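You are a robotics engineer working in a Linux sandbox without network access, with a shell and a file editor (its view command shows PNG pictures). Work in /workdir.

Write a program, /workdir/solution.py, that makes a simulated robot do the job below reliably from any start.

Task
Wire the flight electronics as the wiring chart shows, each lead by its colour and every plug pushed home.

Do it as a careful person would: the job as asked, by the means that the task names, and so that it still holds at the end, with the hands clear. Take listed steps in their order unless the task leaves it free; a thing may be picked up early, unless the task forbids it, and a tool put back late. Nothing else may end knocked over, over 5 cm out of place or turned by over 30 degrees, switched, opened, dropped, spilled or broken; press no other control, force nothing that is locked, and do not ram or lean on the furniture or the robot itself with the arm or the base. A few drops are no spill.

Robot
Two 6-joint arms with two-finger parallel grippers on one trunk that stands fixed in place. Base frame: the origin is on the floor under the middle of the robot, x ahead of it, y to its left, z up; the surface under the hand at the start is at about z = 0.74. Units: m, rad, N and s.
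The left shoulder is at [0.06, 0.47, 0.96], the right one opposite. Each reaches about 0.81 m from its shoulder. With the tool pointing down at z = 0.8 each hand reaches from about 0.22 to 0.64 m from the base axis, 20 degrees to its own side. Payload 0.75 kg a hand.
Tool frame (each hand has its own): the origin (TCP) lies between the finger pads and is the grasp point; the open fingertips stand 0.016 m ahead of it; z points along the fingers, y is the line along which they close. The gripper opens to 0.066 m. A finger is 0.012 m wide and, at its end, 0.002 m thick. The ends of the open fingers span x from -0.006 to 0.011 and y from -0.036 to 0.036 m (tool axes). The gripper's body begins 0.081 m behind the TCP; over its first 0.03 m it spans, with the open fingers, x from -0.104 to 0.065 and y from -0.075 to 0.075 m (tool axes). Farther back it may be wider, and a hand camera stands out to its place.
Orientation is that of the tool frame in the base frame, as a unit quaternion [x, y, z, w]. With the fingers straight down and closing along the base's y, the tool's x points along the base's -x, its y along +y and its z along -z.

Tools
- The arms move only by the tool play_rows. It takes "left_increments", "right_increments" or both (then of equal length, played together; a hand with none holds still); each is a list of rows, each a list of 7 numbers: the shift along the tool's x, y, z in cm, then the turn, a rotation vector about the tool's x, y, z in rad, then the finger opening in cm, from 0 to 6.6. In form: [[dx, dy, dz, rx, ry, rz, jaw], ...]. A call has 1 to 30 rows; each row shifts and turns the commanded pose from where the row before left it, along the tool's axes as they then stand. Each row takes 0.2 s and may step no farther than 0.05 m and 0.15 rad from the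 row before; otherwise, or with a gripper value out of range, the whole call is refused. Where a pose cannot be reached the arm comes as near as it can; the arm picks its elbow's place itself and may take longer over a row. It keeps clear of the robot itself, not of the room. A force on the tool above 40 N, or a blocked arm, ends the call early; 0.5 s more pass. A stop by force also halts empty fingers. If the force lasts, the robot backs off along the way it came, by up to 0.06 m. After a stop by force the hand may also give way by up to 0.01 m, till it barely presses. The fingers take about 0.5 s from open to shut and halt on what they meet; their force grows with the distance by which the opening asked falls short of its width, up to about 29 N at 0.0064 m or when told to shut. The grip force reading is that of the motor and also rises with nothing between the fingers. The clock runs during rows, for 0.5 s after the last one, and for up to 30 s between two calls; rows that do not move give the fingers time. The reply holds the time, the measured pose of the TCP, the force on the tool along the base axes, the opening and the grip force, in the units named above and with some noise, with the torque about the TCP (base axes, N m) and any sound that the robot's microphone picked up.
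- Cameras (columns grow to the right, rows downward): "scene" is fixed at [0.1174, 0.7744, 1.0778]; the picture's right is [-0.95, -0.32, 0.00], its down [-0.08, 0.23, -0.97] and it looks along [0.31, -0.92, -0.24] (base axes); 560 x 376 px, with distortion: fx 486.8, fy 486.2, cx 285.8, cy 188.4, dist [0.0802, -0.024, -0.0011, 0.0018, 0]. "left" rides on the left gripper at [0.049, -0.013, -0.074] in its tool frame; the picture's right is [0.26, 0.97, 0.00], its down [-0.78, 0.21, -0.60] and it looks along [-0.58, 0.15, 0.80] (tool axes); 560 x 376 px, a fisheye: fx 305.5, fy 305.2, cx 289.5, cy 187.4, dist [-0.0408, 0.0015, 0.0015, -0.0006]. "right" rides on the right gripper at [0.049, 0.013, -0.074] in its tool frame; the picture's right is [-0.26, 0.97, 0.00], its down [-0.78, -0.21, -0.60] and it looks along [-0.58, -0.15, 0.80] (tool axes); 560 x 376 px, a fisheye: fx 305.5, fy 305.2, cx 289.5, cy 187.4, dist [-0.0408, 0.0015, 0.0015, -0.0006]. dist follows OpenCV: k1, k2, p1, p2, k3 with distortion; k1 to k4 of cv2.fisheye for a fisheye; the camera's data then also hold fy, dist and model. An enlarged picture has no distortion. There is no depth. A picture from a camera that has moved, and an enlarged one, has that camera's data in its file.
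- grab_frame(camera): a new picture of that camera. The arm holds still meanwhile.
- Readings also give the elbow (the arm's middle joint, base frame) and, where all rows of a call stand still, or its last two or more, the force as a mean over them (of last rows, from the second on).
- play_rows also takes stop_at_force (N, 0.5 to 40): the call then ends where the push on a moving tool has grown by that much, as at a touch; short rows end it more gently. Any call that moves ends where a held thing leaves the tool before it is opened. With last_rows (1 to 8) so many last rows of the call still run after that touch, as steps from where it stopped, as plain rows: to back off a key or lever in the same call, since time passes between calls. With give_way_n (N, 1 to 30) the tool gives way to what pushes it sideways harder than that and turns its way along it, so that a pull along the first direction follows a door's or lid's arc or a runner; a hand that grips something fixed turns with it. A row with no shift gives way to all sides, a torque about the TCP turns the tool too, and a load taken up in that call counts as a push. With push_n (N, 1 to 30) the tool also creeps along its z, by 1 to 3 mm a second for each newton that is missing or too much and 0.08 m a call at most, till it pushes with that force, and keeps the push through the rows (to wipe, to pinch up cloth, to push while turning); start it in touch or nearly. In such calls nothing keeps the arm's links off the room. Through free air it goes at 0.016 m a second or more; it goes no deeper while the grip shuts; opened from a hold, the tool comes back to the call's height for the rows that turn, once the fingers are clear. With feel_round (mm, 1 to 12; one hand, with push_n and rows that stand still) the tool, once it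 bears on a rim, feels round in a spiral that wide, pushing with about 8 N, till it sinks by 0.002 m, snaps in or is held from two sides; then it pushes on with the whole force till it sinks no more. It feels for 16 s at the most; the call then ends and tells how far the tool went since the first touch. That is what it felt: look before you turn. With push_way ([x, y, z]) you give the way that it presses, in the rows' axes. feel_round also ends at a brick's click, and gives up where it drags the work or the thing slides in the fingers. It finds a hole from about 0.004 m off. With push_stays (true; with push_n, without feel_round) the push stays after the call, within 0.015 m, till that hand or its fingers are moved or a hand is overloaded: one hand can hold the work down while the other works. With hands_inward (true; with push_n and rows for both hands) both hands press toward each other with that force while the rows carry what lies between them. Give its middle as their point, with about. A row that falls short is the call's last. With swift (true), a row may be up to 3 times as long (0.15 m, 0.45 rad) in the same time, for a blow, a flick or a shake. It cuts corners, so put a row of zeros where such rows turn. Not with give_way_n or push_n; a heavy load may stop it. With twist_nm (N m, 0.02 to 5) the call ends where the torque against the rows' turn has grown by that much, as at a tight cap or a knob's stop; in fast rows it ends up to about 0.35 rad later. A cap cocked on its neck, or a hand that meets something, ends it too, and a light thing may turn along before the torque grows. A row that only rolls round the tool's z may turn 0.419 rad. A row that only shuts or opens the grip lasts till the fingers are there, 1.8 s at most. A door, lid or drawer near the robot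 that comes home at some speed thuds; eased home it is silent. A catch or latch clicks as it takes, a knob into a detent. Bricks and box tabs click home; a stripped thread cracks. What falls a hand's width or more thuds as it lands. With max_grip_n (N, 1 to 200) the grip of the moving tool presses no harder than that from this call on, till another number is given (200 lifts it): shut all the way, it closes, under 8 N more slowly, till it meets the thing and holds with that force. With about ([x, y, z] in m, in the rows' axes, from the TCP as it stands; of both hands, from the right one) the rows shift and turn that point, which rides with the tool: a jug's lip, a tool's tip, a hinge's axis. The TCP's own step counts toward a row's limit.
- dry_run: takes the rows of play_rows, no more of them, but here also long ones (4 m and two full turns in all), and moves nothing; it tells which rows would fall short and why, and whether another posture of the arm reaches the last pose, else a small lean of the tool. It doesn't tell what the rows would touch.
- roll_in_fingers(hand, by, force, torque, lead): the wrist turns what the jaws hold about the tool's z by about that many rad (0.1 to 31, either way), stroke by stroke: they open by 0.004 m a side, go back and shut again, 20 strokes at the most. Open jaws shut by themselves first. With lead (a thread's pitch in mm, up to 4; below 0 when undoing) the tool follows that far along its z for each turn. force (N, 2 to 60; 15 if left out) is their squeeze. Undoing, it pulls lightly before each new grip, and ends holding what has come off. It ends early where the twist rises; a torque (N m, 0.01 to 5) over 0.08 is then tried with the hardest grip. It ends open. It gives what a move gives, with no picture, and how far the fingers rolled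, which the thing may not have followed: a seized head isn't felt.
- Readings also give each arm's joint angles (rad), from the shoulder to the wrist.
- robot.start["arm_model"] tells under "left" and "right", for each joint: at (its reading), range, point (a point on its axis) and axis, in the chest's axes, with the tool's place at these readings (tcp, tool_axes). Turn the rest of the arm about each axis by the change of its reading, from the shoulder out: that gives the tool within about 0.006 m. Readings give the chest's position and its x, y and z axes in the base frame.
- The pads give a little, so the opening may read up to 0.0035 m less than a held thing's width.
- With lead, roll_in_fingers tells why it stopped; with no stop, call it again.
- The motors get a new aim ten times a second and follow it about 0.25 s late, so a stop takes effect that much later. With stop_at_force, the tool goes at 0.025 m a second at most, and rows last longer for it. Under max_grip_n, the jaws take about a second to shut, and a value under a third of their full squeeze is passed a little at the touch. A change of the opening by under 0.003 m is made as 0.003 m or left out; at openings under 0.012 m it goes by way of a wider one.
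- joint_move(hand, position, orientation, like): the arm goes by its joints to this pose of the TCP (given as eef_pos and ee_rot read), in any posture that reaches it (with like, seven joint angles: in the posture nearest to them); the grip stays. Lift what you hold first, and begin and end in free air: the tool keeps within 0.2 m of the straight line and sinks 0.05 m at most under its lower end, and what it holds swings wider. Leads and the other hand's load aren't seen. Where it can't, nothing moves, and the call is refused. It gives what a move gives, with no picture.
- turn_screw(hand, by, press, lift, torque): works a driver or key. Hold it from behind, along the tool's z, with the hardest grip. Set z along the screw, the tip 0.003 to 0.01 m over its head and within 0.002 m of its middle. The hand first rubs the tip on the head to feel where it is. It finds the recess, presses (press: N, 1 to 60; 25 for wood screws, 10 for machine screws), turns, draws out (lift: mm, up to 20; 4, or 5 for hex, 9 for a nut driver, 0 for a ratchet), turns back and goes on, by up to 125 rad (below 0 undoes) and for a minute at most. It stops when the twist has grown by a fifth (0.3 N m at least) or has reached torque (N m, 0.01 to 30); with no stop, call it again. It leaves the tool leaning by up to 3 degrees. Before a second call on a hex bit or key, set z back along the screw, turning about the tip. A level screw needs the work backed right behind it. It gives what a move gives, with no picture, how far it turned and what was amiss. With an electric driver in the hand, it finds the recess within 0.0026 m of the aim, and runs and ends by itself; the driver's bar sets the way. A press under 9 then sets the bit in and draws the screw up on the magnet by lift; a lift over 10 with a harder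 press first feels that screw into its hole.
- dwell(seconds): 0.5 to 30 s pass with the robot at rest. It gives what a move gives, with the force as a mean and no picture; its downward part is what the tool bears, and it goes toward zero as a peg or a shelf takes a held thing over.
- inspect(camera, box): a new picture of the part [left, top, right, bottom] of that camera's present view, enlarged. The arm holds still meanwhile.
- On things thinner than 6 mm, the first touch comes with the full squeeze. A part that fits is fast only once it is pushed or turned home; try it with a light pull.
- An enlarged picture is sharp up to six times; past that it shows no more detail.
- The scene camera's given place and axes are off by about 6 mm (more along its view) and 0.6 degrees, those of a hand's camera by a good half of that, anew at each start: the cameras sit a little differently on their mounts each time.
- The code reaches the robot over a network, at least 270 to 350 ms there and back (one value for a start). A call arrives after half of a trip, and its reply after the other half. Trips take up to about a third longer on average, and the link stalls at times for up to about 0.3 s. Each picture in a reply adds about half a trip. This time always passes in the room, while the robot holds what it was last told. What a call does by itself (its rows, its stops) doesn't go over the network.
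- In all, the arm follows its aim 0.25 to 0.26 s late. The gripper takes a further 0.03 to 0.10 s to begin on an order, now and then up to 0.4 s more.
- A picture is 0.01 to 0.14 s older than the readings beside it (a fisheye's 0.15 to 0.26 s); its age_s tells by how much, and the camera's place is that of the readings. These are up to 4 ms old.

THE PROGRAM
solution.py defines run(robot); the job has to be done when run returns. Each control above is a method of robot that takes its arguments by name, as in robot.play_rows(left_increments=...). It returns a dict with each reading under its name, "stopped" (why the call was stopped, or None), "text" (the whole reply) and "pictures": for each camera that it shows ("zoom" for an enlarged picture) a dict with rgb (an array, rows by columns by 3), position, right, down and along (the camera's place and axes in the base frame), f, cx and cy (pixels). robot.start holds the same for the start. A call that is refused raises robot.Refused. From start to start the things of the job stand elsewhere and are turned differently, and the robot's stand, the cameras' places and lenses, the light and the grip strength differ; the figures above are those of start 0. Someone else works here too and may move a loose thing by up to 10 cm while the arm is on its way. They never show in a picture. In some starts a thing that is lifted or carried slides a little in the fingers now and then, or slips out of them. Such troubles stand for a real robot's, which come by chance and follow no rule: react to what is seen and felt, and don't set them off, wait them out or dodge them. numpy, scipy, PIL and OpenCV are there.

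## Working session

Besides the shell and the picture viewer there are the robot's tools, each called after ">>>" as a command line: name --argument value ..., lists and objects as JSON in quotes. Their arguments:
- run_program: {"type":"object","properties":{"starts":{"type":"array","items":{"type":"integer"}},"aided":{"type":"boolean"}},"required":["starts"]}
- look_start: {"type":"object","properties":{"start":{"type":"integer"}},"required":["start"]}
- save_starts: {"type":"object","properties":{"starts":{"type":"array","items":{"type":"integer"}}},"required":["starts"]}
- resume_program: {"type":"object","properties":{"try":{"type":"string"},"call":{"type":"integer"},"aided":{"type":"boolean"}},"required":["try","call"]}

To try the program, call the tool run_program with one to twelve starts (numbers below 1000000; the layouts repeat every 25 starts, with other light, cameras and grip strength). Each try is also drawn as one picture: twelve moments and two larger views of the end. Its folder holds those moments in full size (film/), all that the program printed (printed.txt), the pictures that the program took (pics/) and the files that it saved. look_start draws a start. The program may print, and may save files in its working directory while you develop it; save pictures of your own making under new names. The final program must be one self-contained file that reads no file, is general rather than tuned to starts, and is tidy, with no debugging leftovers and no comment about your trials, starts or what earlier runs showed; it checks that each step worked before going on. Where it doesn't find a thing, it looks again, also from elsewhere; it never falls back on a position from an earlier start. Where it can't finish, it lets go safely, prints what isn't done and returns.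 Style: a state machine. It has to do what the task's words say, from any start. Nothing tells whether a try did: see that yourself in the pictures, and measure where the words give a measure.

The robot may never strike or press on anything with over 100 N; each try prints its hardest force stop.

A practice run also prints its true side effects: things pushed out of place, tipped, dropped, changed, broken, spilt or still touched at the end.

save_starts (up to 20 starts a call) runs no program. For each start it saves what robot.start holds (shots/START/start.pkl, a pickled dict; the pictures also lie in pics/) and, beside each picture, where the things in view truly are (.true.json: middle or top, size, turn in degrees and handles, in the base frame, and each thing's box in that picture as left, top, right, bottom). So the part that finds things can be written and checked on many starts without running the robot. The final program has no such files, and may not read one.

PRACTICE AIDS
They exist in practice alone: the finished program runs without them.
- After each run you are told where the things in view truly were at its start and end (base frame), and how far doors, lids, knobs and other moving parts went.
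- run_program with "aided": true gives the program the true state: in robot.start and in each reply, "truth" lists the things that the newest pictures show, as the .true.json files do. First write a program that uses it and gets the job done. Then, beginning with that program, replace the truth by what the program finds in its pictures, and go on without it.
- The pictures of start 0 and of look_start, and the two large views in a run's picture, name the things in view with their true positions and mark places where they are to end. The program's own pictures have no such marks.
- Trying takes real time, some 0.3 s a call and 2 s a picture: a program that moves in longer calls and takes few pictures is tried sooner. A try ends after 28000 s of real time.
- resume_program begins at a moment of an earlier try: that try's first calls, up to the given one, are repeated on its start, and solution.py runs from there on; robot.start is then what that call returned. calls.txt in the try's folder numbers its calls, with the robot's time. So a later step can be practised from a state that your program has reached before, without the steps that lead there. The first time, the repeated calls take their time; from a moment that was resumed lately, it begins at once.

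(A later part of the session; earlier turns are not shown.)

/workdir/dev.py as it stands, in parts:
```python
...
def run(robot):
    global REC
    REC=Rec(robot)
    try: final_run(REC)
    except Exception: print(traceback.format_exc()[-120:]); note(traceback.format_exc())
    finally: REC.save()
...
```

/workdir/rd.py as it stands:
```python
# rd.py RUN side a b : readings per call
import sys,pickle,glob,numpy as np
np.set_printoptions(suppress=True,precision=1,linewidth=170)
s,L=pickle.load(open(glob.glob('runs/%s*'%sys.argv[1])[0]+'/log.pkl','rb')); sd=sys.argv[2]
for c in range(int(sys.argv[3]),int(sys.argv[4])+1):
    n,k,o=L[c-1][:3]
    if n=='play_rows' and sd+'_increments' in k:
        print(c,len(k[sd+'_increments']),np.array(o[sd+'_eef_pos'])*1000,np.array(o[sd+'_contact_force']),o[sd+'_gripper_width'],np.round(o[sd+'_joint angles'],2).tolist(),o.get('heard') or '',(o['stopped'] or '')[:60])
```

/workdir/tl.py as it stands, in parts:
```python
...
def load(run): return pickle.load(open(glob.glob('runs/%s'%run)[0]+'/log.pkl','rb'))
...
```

View /workdir/tmp/a.png

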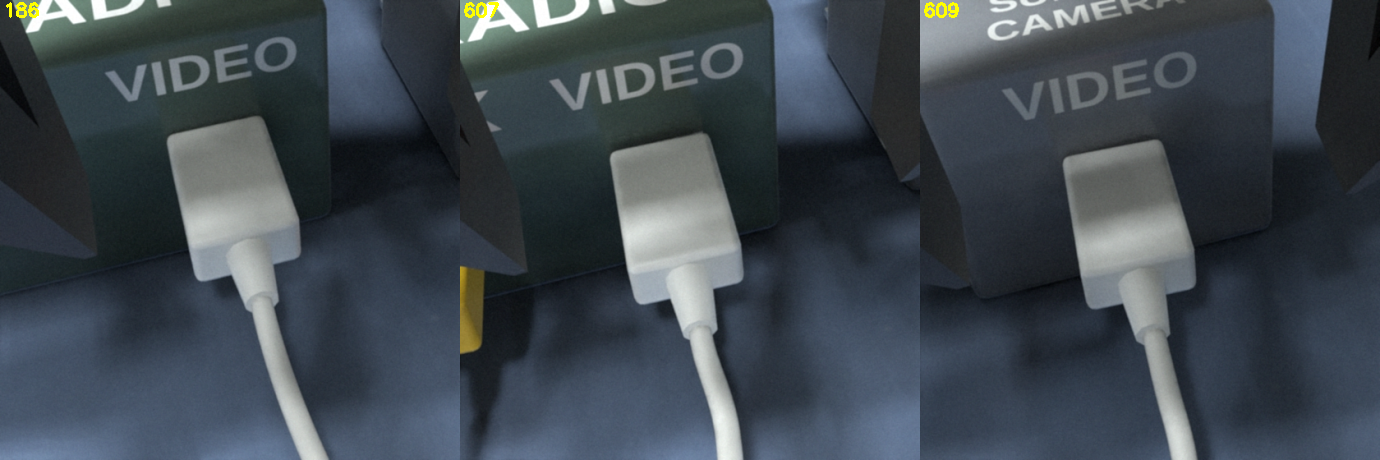

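```bash
cd /workdir && cat > t_gs.py <<'E'
import sys,re,collections,glob,numpy as np
F=collections.defaultdict(list)
for d in sorted(glob.glob('runs/'+sys.argv[1])):
    D=collections.defaultdict(list)
    for l in open(d+'/trace.txt'):
        if ' gap ' not in l: continue
        name=''.join(x[0] if x.isalpha() and len(x)>1 else x for x in l.split('[')[0].split()[2:]); v=re.findall(r'\[([^\]]*)\]',l); g,m=map(float,v[0].split())
        if m>6 and g<3: D[name].append(g)
    print(d[5:].replace('_start',':'),' '.join('%s%s'%(k,'/'.join('%.1f'%x for x in (v[0],v[-1]))) for k,v in sorted(D.items())))
    for k,v in D.items(): F[k].append((v[0],v[-1]))
for k,v in sorted(F.items()): v=np.array(v); print(k,np.median(v,0),v.std(0).round(2))
E
python3 t_gs.py '02[23]*'
```

```text
022:4 FCG0.5/0.3 FCL0.9/1.4 FCP0.1/-0.1 FCR-0.2/-0.5 PM12V-0.0/-0.6 PM5V-1.0/-0.6 PUD-0.5/-0.7 RFD-0.7/-0.5 SCV0.3/0.2 VRL1.0/1.4 VRP0.1/-0.3 VRV-0.4/-0.1
022:6 FCG0.2/0.3 FCL0.5/0.5 FCP-0.5/-0.5 FCR0.0/-0.0 PM12V-0.6/-0.4 PM5V-1.1/-0.9 PUD-0.0/-0.5 RFD-0.4/-0.4 SCV-0.5/-0.6 VRL0.9/0.8 VRP-0.2/-0.0 VRV-0.4/-0.4
022:7 FCG-0.2/-0.3 FCL1.1/1.2 FCP0.8/0.4 FCR-0.4/-0.5 PM12V-0.7/-0.7 PM5V-0.4/-1.1 PUD0.0/-0.6 RFD-0.5/-0.9 SCV-0.2/-0.1 VRL1.2/1.2 VRP1.0/0.6 VRV-0.4/-0.2
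022:8 FCG-0.2/-0.2 FCL0.6/0.6 FCP0.3/0.1 FCR-0.3/-0.4 PM12V-0.4/-0.4 PM5V-0.3/-0.3 PUD0.5/0.3 RFD0.6/0.8 SCV-0.4/-0.4 VRL1.4/0.9 VRP-0.1/0.4 VRV0.3/0.4
023:10 FCL-0.4/-0.5 FCP-0.7/-0.8 FCR-0.6/-0.2 PM12V-1.1/-1.1 PM5V-1.0/-0.7 PUD-0.2/-0.0 RFD-0.4/-0.1 SCV-0.6/-0.5 VRL-0.4/-0.3 VRP-0.4/0.1 VRV-0.4/-0.3
023:11 FCG0.7/0.4 FCL0.3/0.5 FCP1.2/0.3 FCR-0.7/-0.1 PM12V-0.6/-0.4 PM5V0.3/0.2 PUD0.4/0.8 RFD-0.4/-0.3 SCV-0.1/0.4 VRL0.2/0.9 VRP0.4/0.5 VRV-0.4/1.5
023:12 FCG-0.4/-0.2 FCL-0.0/0.4 FCP-0.2/-0.2 FCR0.3/0.0 PM12V-0.7/-0.7 PM5V-0.5/-0.1 PUD0.1/-0.4 RFD-0.7/-0.6 SCV-0.5/-0.5 VRL0.0/-0.0 VRP-0.2/-0.3 VRV-0.4/-0.4
023:13 FCG-0.1/-0.2 FCL0.6/0.9 FCP1.1/0.5 FCR-0.3/-0.1 PM12V-1.0/-0.9 PM5V-0.9/-0.1 PUD0.4/0.5 RFD-0.5/-0.3 SCV-0.4/-0.6 VRL-0.1/-0.1 VRP-0.4/-0.1 VRV-0.3/-0.2
023:14 FCG0.2/0.1 FCL-0.2/0.1 FCP2.1/-0.4 FCR0.5/0.9 PM12V-0.3/-0.7 PM5V-0.3/-1.0 PUD0.8/0.6 RFD-0.1/-0.7 SCV-0.6/-0.6 VRL-0.4/-0.1 VRP-0.4/-0.1 VRV-0.6/-0.5
023:15 FCG0.2/0.2 FCL0.1/0.6 FCP0.8/0.4 FCR0.3/0.2 PM12V-1.1/-0.4 PM5V-0.0/-0.6 PUD0.2/0.1 RFD-0.8/-0.7 SCV-0.4/-0.3 VRL0.3/-0.2 VRP-0.1/0.5 VRV-0.3/-0.4
023:16 FCL-0.2/0.4 FCP-0.1/0.8 PM12V-0.6/-0.7 PM5V-0.4/-0.3 SCV-0.3/-0.1 VRL0.2/0.6 VRP0.6/0.1 VRV0.2/0.5
023:9 FCG-0.3/-0.2 FCL-0.1/0.1 FCP-0.3/0.4 FCR0.2/0.1 PM12V-1.1/-1.1 PM5V-1.2/-0.8 PUD-0.4/-0.3 RFD-0.4/0.0 SCV-0.5/-0.5 VRL0.0/0.1 VRP-0.4/-0.3 VRV0.2/0.3
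FCG [ 0.05 -0.05] [0.34 0.25]
FCL [0.2 0.5] [0.46 0.48]
FCP [0.2 0.2] [0.79 0.46]
FCR [-0.2 -0.1] [0.38 0.38]
PM12V [-0.65 -0.7 ] [0.33 0.25]
PM5V [-0.45 -0.6 ] [0.45 0.39]
PUD [0.1 0. ] [0.38 0.5 ]
RFD [-0.4 -0.4] [0.36 0.44]
SCV [-0.4  -0.45] [0.24 0.32]
VRL [0.2  0.35] [0.59 0.57]
VRP [-0.15  0.05] [0.43 0.32]
VRV [-0.4 -0.2] [0.28 0.55]
```

```bash
cd /workdir && cat src/d_plug.py
```

```text
# ---------------------------------------------------------------------------------------------
# Plugs. Plug frame: origin in the middle of the shoulder, x along the nose, z up as it lies.
# ---------------------------------------------------------------------------------------------

CORD_RADIUS = 2.0 * MM


# Each kind of plug, in mm: the length, width and height of its body, its nose, and the rounding of its edges.
PLUGS = {"jack": (28.4, 11.2, 11.2, 12, 0.5), "barrel": (28.2, 12.2, 12.2, 8, 0.6), "flat": (28.4, 17.3, 10.2, 8, 1.4),
         "square": (28.5, 17.3, 13.2, 11, 1.5), "video": (28.2, 19.4, 10.5, 8, 1.4)}

# Each lead: its kind of plug, and its hue, the leeway in that, and its least saturation against the mat.
LEADS = {"green": ("jack", -135, 32, 0.35), "blue": ("flat", 130, 35, 0.22),
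         "red": ("barrel", -9, 19, 0.45), "orange": ("barrel", -45, 18, 0.45),
         "yellow": ("square", -80, 18, 0.45), "white": ("video", None, None, None)}


class Shape:
    """A lead's plug as it lies: a round or flat body with a boot behind it and a nose in front."""

    def __init__(self, colour, is_on_edge=False):
        self.colour, self.kind, self.is_on_edge = colour, LEADS[colour][0], is_on_edge
        self.length, self.width, self.height, self.nose, rounding = np.array(PLUGS[self.kind]) * MM
        mouth_width, mouth_height, self.is_round = MOUTHS[self.kind]
        if is_on_edge:
            self.width, self.height, mouth_width, mouth_height = self.height, self.width, mouth_height, mouth_width
        self.back = -(self.length + 12 * MM)
        self.tip = np.array([[x, y * mouth_width * MM / 2, z * mouth_height * MM / 2]
                             for x in (0, self.nose) for y in (-1, 1) for z in (-1, 1)])
        self.body = self.rounded_body(rounding)
        self.boot = np.vstack([self.ring(-self.length, 4.05 * MM), self.ring(self.back, 2.6 * MM)])
        self.cord = np.vstack([self.ring(self.back, 1.15 * CORD_RADIUS),
                               self.ring(self.back - 8 * MM, 1.5 * CORD_RADIUS)])

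    @staticmethod
    def ring(x, radius):
        angles = np.arange(32) * np.pi / 16
        return np.c_[np.full(32, x), radius * np.cos(angles), radius * np.sin(angles)]

    def rounded_body(self, rounding):
        arc = np.linspace(0, np.pi / 2, 4)
        if self.is_round:
            return np.vstack([self.ring(-self.length / 2 + end * (self.length / 2 - rounding * (1 - np.sin(a))),
                                        self.width / 2 - rounding * (1 - np.cos(a)))
                              for end in (-1, 1) for a in arc])
        octant = np.array([[np.cos(a) * np.cos(b), np.cos(a) * np.sin(b), np.sin(a)] for a in arc for b in arc])
        core = np.array([self.length, self.width, self.height]) / 2 - rounding
        signs = np.array([[a, b, c] for a in (-1, 1) for b in (-1, 1) for c in (-1, 1)])
        return (signs[:, None] * (core + rounding * octant)).reshape(-1, 3) - [self.length / 2, 0, 0]


SHAPES = {shape.kind: shape for shape in map(Shape, LEADS)}


def ramp(values, middle, width):
    return np.clip((values - middle) / width + 0.5, 0, 1)


def chroma_of(rgb):
    logs = np.log(rgb + 8)
    return np.stack([logs[..., 0] - logs[..., 1], logs[..., 2] - logs[..., 1]], axis=-1), logs.mean(axis=-1)


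def mat_tint(picture):
    """The mat's chroma where it is not overexposed, in a plain picture from above whose upper middle it fills."""
    width, height = picture.size
    rough = np.median(chroma_of(picture.rgb[:height // 4, width // 4:3 * width // 4].reshape(-1, 3))[0], axis=0)
    rgb = cv2.blur(picture.rgb, (5, 5))[::3, ::3].reshape(-1, 3)
    chroma, level = chroma_of(rgb)
    alike = (np.abs(chroma - rough - [0, 0.04]) < [0.06, 0.1]).all(axis=1) & (level > 4.6) & (rgb.max(axis=1) < 242)
    return np.median(chroma[alike], axis=0) if alike.sum() > 200 else rough


def mat_colour(picture, tint):
    """The mat's chroma and its brightness in this picture."""
    chroma, level = chroma_of(cv2.blur(picture.rgb, (5, 5))[:picture.size[1] // 2:4, ::4].reshape(-1, 3))
    alike = (np.linalg.norm(chroma - tint, axis=1) < 0.08) & (level > 4.0)
    return tint, np.percentile(level[alike], 70) if alike.sum() > 50 else 4.9


def likeness(rgb, colour, mat):
    """How much these pixels look like a lead of that colour, from 0 to 1."""
    chroma, level = chroma_of(rgb)
    chroma = chroma - mat[0]
    _, hue, leeway, least = LEADS[colour]
    saturation = np.linalg.norm(chroma, axis=-1)
    if hue is None:
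        paler = np.where(rgb[..., 2] < 248, 1.5 * (chroma[..., 0] - chroma[..., 1]), 3.3 * chroma[..., 0])
        return ramp(paler + 0.7 * np.maximum(level - mat[1], -0.12), 0.26, 0.25) * ramp(-saturation, -0.36, 0.12)
    off_hue = np.abs(wrapped(np.arctan2(chroma[..., 1], chroma[..., 0]) - hue * DEG)) / DEG
    return ramp(saturation, least, 0.8 * least) * ramp(-off_hue, -leeway, 10)


def plug_template(shape, yaw, cell):
    """Weights round a lying plug's middle: positive on its body, boot and cord, negative beside them."""
    steps = np.arange(-round(0.046 / cell), round(0.046 / cell) + 1) * cell
    x, y = np.meshgrid(steps, steps, indexing="ij")
    along = x * np.cos(yaw) + y * np.sin(yaw) - shape.length / 2
    aside = np.abs(y * np.cos(yaw) - x * np.sin(yaw))
    half = shape.width / 2
    body = (along < 0) & (along > -shape.length)
    tail = (along <= -shape.length) & (along > shape.back - 0.012)
    zones = [(0.45, body & (aside < half) & (aside > 0.003)), (0.35, body & (aside <= 0.003)),
             (0.2, tail & (aside < 0.0025)),
             (-0.5, (along < 0) & (along > shape.back) & (aside > half + 0.004) & (aside < half + 0.008)),
             (-0.25, tail & (along < -shape.length - 0.004) & (aside > 0.006) & (aside < 0.011)),
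             (-0.3, (along > 0.005) & (along < 0.025) & (aside < half))]
    return sum(weight * zone / zone.sum() for weight, zone in zones).astype(np.float32)


def spot_plugs(picture, shape, middle, span, yaws=np.arange(36) * 10 * DEG, least=0.42):
    """Such plugs that lie on the mat within `span` of a place, as (score, pose), best first."""
    cell = 1.2 * MM
    count = round((span + 0.046) / cell)
    steps = np.arange(-count, count + 1) * cell
    x, y = np.meshgrid(middle[0] + steps[middle[0] + steps < 0.035], middle[1] + steps, indexing="ij")
    pixels = picture.project(apply(inverse(picture.camera), np.stack([x, y, 0 * x + shape.height / 2], axis=-1)))
    on_mat = x + (x - picture.camera[0, 3]) * shape.height / 2 / picture.camera[2, 3] < -0.003
    on_mat &= (y > MAT_ENDS[0]) & (y < MAT_ENDS[1])
    alike = likeness(sample(picture.rgb, pixels), shape.colour, picture.mat) * on_mat * picture.shows_freely(pixels)
    templates = [plug_template(shape, yaw, cell) for yaw in yaws]
    border, found = len(templates[0]) // 2, []
    while len(found) < 2 and min(alike.shape) > 2 * border and alike.sum() * cell ** 2 > 1e-4:
        scores = np.array([cv2.matchTemplate(alike.astype(np.float32), template, cv2.TM_CCORR)
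                           for template in templates])
        if scores.max() < least:
            break
        k, row, column = highest(scores)
        centre = [x[row + border, 0], y[0, column + border], shape.height / 2]
        plug = pose(centre, turn(yaws[k] * EZ)) @ pose(shape.length / 2 * EX)
        found.append((float(scores.max()), plug))
        along, aside, _ = np.moveaxis(apply(inverse(plug), np.stack([x, y, 0 * x], axis=-1)), -1, 0)
        alike[(along < 0.008) & (along > shape.back) & (np.abs(aside) < shape.width / 2 + 0.003)] = 0
    return found


def silhouette(picture, shape, plug, count=150):
    """Points of the outline of a plug's body and boot, its pose given in the camera's frame.

    Each point lies between two corners of the model. Returns their numbers, its share of the way
    between them and the outward normals in the picture.
    """
    corners = np.vstack([shape.body, shape.boot, shape.cord])
    pixels = picture.project(apply(plug, corners))
    starts = np.cumsum([0, len(shape.body), len(shape.boot), len(shape.cord)])
    hulls = [first + cv2.convexHull(pixels[first:last].astype(np.float32), returnPoints=False)[:, 0]
             for first, last in zip(starts, starts[1:])]
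    lengths = [np.linalg.norm(pixels[np.roll(hull, -1)] - pixels[hull], axis=1) for hull in hulls]
    spacing = max((lengths[0].sum() + lengths[1].sum()) / count, 1.5)
    found = []
    for part in (0, 1):
        hull, ends = hulls[part], np.cumsum(lengths[part])
        marks = np.arange(spacing / 2, ends[-1], spacing)
        side = np.searchsorted(ends, marks)
        first, second = hull[side], np.roll(hull, -1)[side]
        share = 1 - (ends[side] - marks) / lengths[part][side]
        run = pixels[second] - pixels[first]
        places = pixels[first] + share[:, None] * run
        normals = unit(run[:, ::-1] * [1, -1])
        normals *= np.sign(((places - pixels[hull].mean(axis=0)) * normals).sum(axis=1))[:, None]
        others = [pixels[other].astype(np.float32) for k, other in enumerate(hulls) if k != part]
        free = [all(cv2.pointPolygonTest(other, tuple(map(float, place)), True) < -0.4 * spacing for other in others)
                for place in places]
        found.append((first[free], second[free], share[free], normals[free]))
    return [np.concatenate(column) for column in zip(*found)]


def on_model(shape, first, second, share):
    corners = np.vstack([shape.body, shape.boot])
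    return corners[first] + share[:, None] * (corners[second] - corners[first])


def colour_edges(picture, colour, middle, normals, reach, is_close=False):
    """Along each normal, where that colour ends; and whether it clearly does.

    Once the guess is close, a change of shade counts too where the background has the same colour.
    """
    stride = max(reach / 6, 0.6)
    lines = middle[:, None] + (stride * np.arange(-11, 12))[:, None] * normals[:, None]
    rgb = sample(picture.rgb, lines)
    alike = likeness(rgb, colour, picture.mat)
    sums = np.cumsum(np.c_[np.zeros(len(rgb)), alike], axis=1)
    at = np.arange(5, 18)
    steps = ((sums[:, at - 1] - sums[:, at - 5]) - (sums[:, at + 6] - sums[:, at + 2])) / 4
    change = np.linalg.norm(np.sqrt(rgb[:, at + 1] + 6) - np.sqrt(rgb[:, at - 1] + 6), axis=-1)
    steps[is_close & (alike.min(axis=1) > 0.5) & (change.max(axis=1) > 0.35 + 2 * np.median(change, axis=1))] = 1
    clear = steps.max(axis=1, keepdims=True)
    best = np.argmax(change * (steps > 0.7 * clear) * (0.5 + steps), axis=1)
    near = np.abs(np.arange(13) - best[:, None]) <= 1
    place, height = crest(np.where(near, change, 0))
    found = picture.shows(lines).all(axis=1) & (clear[:, 0] > 0.4) & (height > 0)
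    return middle + ((place - 6) * stride)[:, None] * normals, found


def fit_plug(picture, shape, camera, prior, covariance, reach, rank=0):
    """Fits a plug's pose to its outline, from a guess good to about `reach`. Both poses are in one frame.

    Returns the pose and the share of the outline in sight that matches.
    """
    colour, view, plug = shape.colour, inverse(camera), prior
    for reach in np.geomspace(reach, 0.45 * MM, 2 + int(2.2 * np.log(reach / (0.45 * MM)))):
        first, second, share, normals = silhouette(picture, shape, view @ plug)
        points = on_model(shape, first, second, share)
        gain = picture.focal[0] / np.linalg.norm(apply(view @ plug, points).mean(axis=0))
        middle = picture.project(apply(view @ plug, points))
        in_sight = picture.shows_freely(middle[None], 8, rank)[0]
        edges, found = colour_edges(picture, colour, middle, normals, reach * gain, reach < MM)
        by_nose = (points[:, 0] > -MM) & (np.abs(points[:, 1]) < shape.tip[:, 1].max())
        found &= in_sight & ~(by_nose & (reach > 1.5 * MM) & (colour == "white"))
        if found.sum() < 12:
            return prior, 0.0
        sigma = 1.5 * np.hypot(0.5, 0.1 * MM * gain)

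        def residuals(frame):
            offsets = picture.project(apply(view @ frame, points[found])) - edges[found]
            return (offsets * normals[found]).sum(axis=1) / sigma

        plug = fit_pose(residuals, plug, prior, covariance, max(1.5, 0.6 * reach * gain / sigma), 2)[0]
    return plug, float((np.abs(residuals(plug)) < 1.35).sum() / max(in_sight.sum(), 0.6 * len(points)))


def hide_plug(picture, shape, plug, margin):
    """Marks a plug, its pose given in the camera's frame, as covering what is behind it."""
    for part in (shape.tip, shape.body, shape.boot, shape.cord):
        picture.hide(apply(plug, part), margin)


def hide_other_leads(picture, colour, margin):
    """Marks whatever has another lead's colour, and so many pixels round it, as covered."""
    others = np.max([likeness(picture.rgb, other, picture.mat) for other in LEADS if other != colour], axis=0)
    solid = cv2.morphologyEx((others > 0.85).astype(np.uint8), cv2.MORPH_OPEN, np.ones((margin, margin), np.uint8))
    picture.hidden = np.maximum(picture.hidden, cv2.dilate(solid, np.ones((2 * margin + 1,) * 2, np.uint8)))


def fit_lying(picture, shape, plug, doubt, reach):
    """Fits a plug that lies level on the mat, or is tilted by a cord; `doubt` is the covariance of the guess."""
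    level = pose(plug[:3, 3], turn(heading(plug[:3, 0]) * EZ))
    fitted, match = fit_plug(picture, shape, picture.camera, level, doubt, reach)
    if match < 0.85:
        rolls = [0] if shape.is_round else [0, -20 * DEG, 20 * DEG]
        guesses = [level @ pose(-back * EX, turn(roll * EX)) for back in (0, 5 * MM) for roll in rolls]
        fits = [fit_plug(picture, shape, picture.camera, guess, doubt + spread(2 * MM, 6 * DEG), reach)
                for guess in guesses]
        tilted = max(fits, key=lambda fit: fit[1] * (fit[0][2, 2] > np.cos(40 * DEG)))
        if tilted[1] > match + 0.08 and tilted[0][2, 2] > np.cos(40 * DEG):
            return tilted
    return fitted, match


def fit_either_way(picture, shape, plug, doubt, reach):
    """Fits a plug on the mat that may be flat or on its edge. Returns its pose, the match and its shape as it lies."""
    fitted, match = fit_lying(picture, shape, plug, doubt, reach)
    if match < 0.8 and not shape.is_round:
        other = Shape(shape.colour, not shape.is_on_edge)
        turned = fit_lying(picture, other, shifted(plug, (other.height - shape.height) / 2 * EZ), doubt, reach)
        if turned[1] > max(match + 0.15, 0.6):
            return *turned, other
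    return fitted, match, shape
```

```bash
cd /workdir
ls runs/023_start10/film; grep -E "^(79|106|108|111) " runs/023_start10/calls.txt; python3 -c "
import cv2,glob,numpy as np
fs=sorted(glob.glob('runs/023_start10/film/*.png')); ims=[cv2.imread(f) for f in fs]; print(ims[0].shape)
T=[cv2.resize(im,None,fx=450/im.shape[1],fy=450/im.shape[1],interpolation=cv2.INTER_AREA) for im in ims[2:8]]
cv2.imwrite('tmp/a.png',np.vstack([np.hstack(T[:3]),np.hstack(T[3:])]))"
```

```text
00_0s.png
01_43s.png
02_76s.png
03_115s.png
04_161s.png
05_227s.png
06_353s.png
07_486s.png
08_636s.png
09_745s.png
10_878s.png
11_974s.png
79 129.0 s grab_frame
106 170.8 s play_rows
108 173.3 s inspect
111 180.9 s grab_frame
(400, 640, 3)
```

View /workdir/tmp/a.png

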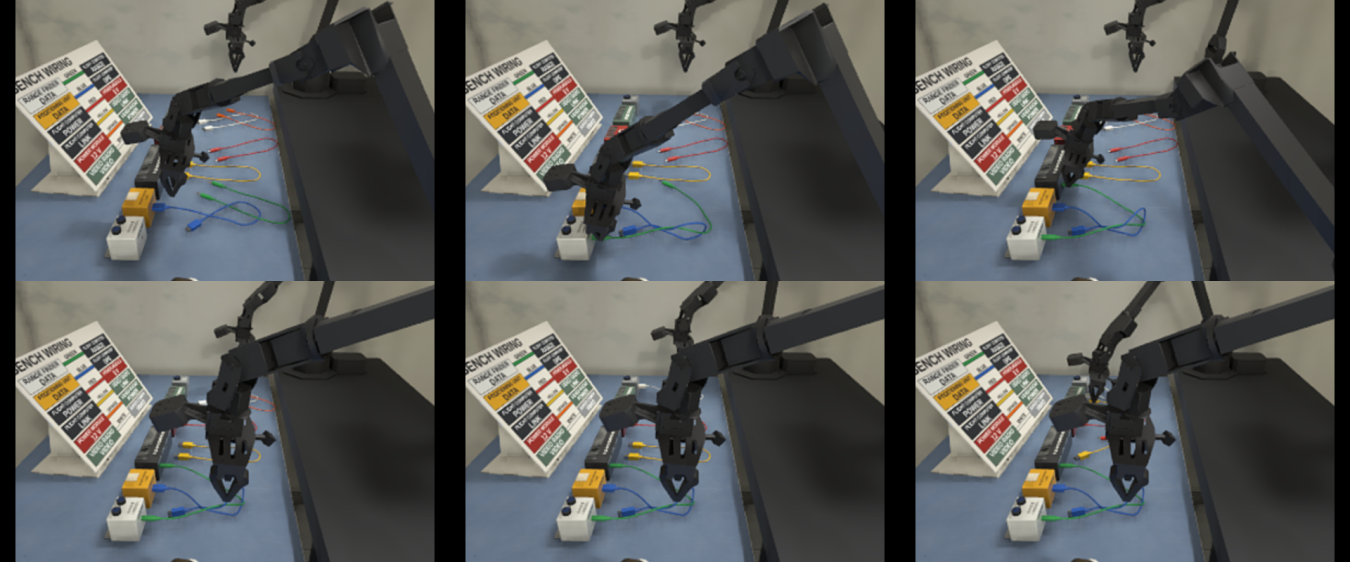

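```bash
cd /workdir && python3 -c "
import cv2,glob,numpy as np
fs=sorted(glob.glob('runs/023_start10/film/*.png')); ims=[cv2.imread(f) for f in fs]
T=[cv2.resize(im[240:380,150:440],None,fx=2.3,fy=2.3,interpolation=cv2.INTER_CUBIC) for im in (ims[2],ims[3],ims[4],ims[11])]
cv2.imwrite('tmp/a.png',np.vstack([np.hstack(T[:2]),np.hstack(T[2:])]))"
```

```text
(no output)
```

View /workdir/tmp/a.png

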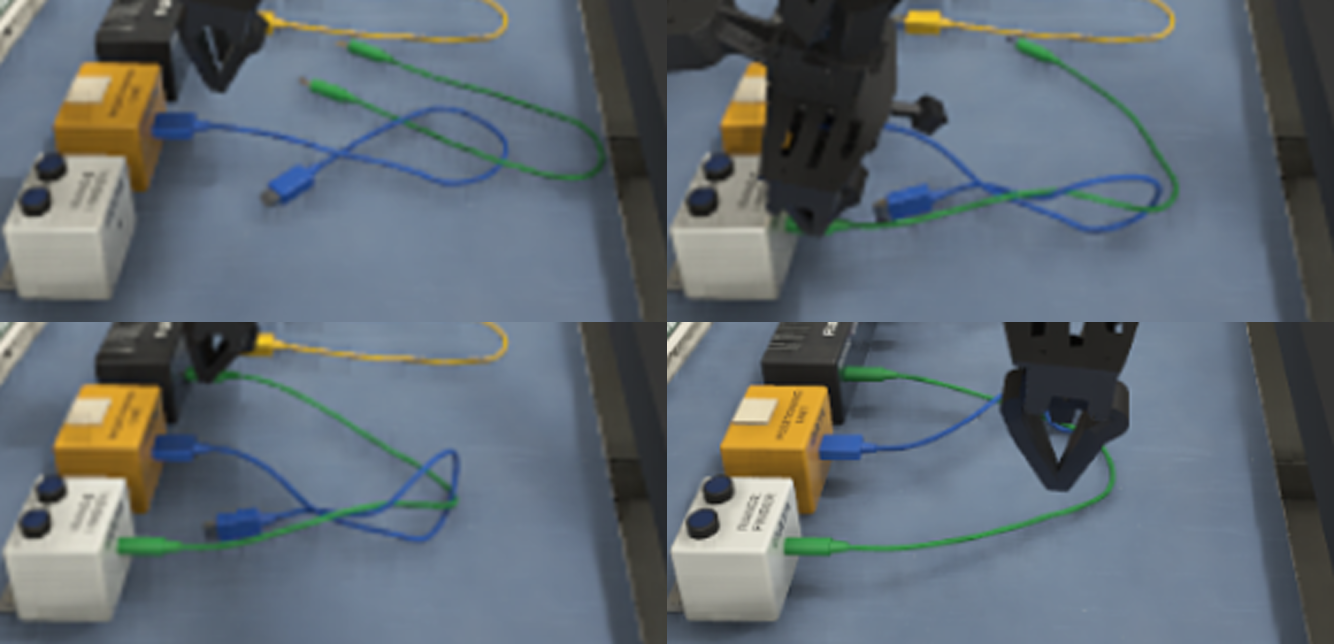

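```bash
cd /workdir && cat > t_desc.py <<'E'
import sys,re,glob,pickle,numpy as np
A=[]
for d in sorted(glob.glob('runs/'+sys.argv[1])):
    s,L=pickle.load(open(d+'/log.pkl','rb')); run={'l':0,'r':0}; most=0
    for l in open(d+'/trace.txt'):
        w=l.split()
        if len(w)<2: continue
        if w[1]=='fix':
            a,b=float(w[-2]),float(w[-1]); ok=a>.25 and b>.55 or a>.15 and b>.85
            run[w[2]]=0 if ok else run[w[2]]+1; most=max(most,run[w[2]])
        if w[1]=='descended':
            c=int(w[0]); n,k,o=L[c-1][:3]; sd=list(k)[0].split('_')[0]; mz=float(re.findall(r'\[([^\]]*)\]',l)[0].split()[2])
            nx=L[c][2]; nx2=L[c+1][2]
            A.append((o[sd+'_contact_force'][2],mz,nx[sd+'_contact_force'][2],nx2[sd+'_contact_force'][2] if mz>1.3 else np.nan,bool(nx['stopped'] or mz>1.3 and nx2['stopped']),d[5:],c))
    print(d[5:],most,end='; ')
print(); F=np.array([a[0] for a in A]); print(len(F),np.percentile(F,[5,25,50,75,90,95]))
for a in sorted(A)[-22:]: print(a)
E
python3 t_desc.py '02[23]*'; sed -n 1,58p src/c_bench.py | grep -E "^[A-Z_]+ ="; cat dev.py ed.py build.sh
```

```text
022_start4 2; 022_start6 2; 022_start7 1; 022_start8 6; 023_start10 3; 023_start11 13; 023_start12 2; 023_start13 1; 023_start14 2; 023_start15 1; 023_start16 166; 023_start9 1; 
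224 [3.2 3.9 4.4 5.2 7.5 9.1]
(7.6, 0.4, 4.2, nan, False, '022_start8', 331)
(8.0, 1.0, 3.7, nan, False, '022_start7', 67)
(8.1, -0.0, 6.5, nan, False, '023_start15', 134)
(8.1, 1.3, 5.5, nan, False, '022_start4', 288)
(8.2, 0.4, 5.4, nan, False, '023_start14', 348)
(8.3, 0.4, 5.9, nan, False, '023_start12', 128)
(8.6, 0.3, 7.6, nan, False, '023_start12', 98)
(8.7, 2.4, 11.7, 9.4, False, '023_start11', 560)
(8.8, 0.4, 7.5, nan, False, '022_start6', 392)
(9.1, 0.7, 9.4, nan, False, '023_start12', 177)
(9.1, 1.4, 13.2, 11.8, False, '023_start11', 255)
(9.4, -1.6, 7.8, nan, False, '022_start7', 285)
(10.1, 2.8, 15.5, 18.8, False, '023_start9', 436)
(10.3, 2.0, 17.1, 0.9, True, '023_start9', 403)
(11.4, -0.6, 13.9, nan, False, '023_start10', 251)
(11.4, 2.5, 16.5, 13.4, False, '023_start9', 327)
(13.5, 2.7, 19.2, -1.1, True, '023_start9', 425)
(13.7, -0.7, 3.2, nan, True, '023_start10', 146)
(14.2, 7.6, 25.9, 4.2, True, '023_start10', 492)
(14.4, 2.1, 23.2, 1.0, True, '023_start9', 414)
(14.8, 1.7, 21.8, -1.9, True, '023_start9', 390)
(17.8, 9.7, 25.1, 4.8, True, '023_start10', 479)
SOCKET_HEIGHT = 32 * MM
LABEL_HEIGHT = 51 * MM
SOCKET_PROUD = 0.5 * MM
UNIT_HEIGHT = 60 * MM
MAT_ENDS = (-0.615, 0.39)  # a wall stands at the right one
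MOUTHS = {"jack": (4.4, 4.4, True), "barrel": (6.5, 6.5, True), "flat": (13.4, 5.6, False),
UNITS = {"RANGE FINDER": ((200, 200, 195), False), "POSITIONING UNIT": ((190, 135, 25), False),

# ======== development wrapper ========
import pickle, time, io, glob, traceback
np.set_printoptions(suppress=True,precision=1,linewidth=250)
LOG=[]; TRACE=io.StringIO(); REPLAY=None; REC=None; LIMIT=900
def fmt(x):
    if isinstance(x,np.ndarray):
        if x.shape==(4,4): x=np.r_[x[:3,3]*1000,turn_of(x[:3,:3])/DEG]
        elif x.shape==(6,) and np.abs(x[:3]).max()<0.3 and np.abs(x).max()<1: x=x*[1e3,1e3,1e3,57.3,57.3,57.3]
        return '['+' '.join('%.1f'%v for v in x.ravel())+']'
    return str(x)
def note(*a): print(REC.n if REC else 0,*map(fmt,a),file=TRACE)
class Rec:
    def __init__(s,r):
        s.r=r; s.n=0; s.Refused=r.Refused; s.start=r.start; s.old=[]
        if REPLAY:
            s.start,L=pickle.load(open(glob.glob('/workdir/runs/%s/log.pkl'%REPLAY[0])[0],'rb')); s.old=L[:REPLAY[1]]
        s.last=s.start
    def __getattr__(s,name):
        def f(**k):
            if s.n>=LIMIT: raise RuntimeError('call limit')
            if s.n<len(s.old):
                n0,k0,o,_=s.old[s.n]; assert n0==name,(s.n,n0,name)
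                for key in k:
                    if key.endswith('increments') and (np.shape(k[key])!=np.shape(k0.get(key)) or not np.allclose(k[key],k0[key],atol=2e-3)): note('REPLAY DIFFERS')
                k=k0
            else: o=getattr(s.r,name)(**k)
            s.n+=1
            if 'clock' in o:
                s.last=o
                extra=[l for l in o['text'].split('\n') if 'out of reach' in l or not l.startswith(('left','right','chest','clock','stops so'))]
                if extra or o['stopped']: note('  TEXT t=%.0f'%o['clock'],o['stopped'] or '',' / '.join(extra)[:260])
            LOG.append((name,k,o,s.last))
            return o
        return f
    def save(s): pickle.dump((s.start,LOG),open('log.pkl','wb')); open('trace.txt','w').write(TRACE.getvalue())
final_run=run
def run(robot):
    global REC
    REC=Rec(robot)
    try: final_run(REC)
    except Exception: print(traceback.format_exc()[-120:]); note(traceback.format_exc())
    finally: REC.save()
PRESET=None; ONLY=None
def preset():
    init=Job.__init__
    def patched(s,robot):
        init(s,robot); s.is_reviewed=True
        for name in PRESET: port=PORTS[name]; s.lead_at[port].filled.append(port); s.snapped.add(port)
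        for lead in s.leads:
            if ONLY and lead.colour not in ONLY: lead.tries=99
    Job.__init__=patched
def sub(fn,a,b):
    fn='/workdir/src/'+[f for f in __import__('os').listdir('/workdir/src') if f.startswith(fn)][0]
    s=open(fn).read(); assert s.count(a)==1,(fn,a[:60],s.count(a)); open(fn,'w').write(s.replace(a,b))
def between(fn,a,b,new):
    fn='/workdir/src/'+[f for f in __import__('os').listdir('/workdir/src') if f.startswith(fn)][0]
    s=open(fn).read(); assert s.count(a)==1,(a,s.count(a)); i=s.index(a); j=s.index(b,i+1) if b else len(s); open(fn,'w').write(s[:i]+new+s[j:])
#!/bin/bash
# build.sh -> lib.py + solution.py with dev wrapper;  build.sh final -> clean solution.py
cd /workdir
cat src/a_*.py src/[c-y]_*.py > tmp/body.py
cat src/[a-y]_*.py > lib.py; echo -e "\ndef note(*a): pass" >> lib.py
if [ "$1" == final ]; then cat src/[a-y]_*.py | grep -v '^ *note(' > solution.py
else cat src/[a-y]_*.py dev.py > solution.py; fi
python3 -m py_compile solution.py && rm -rf __pycache__
```

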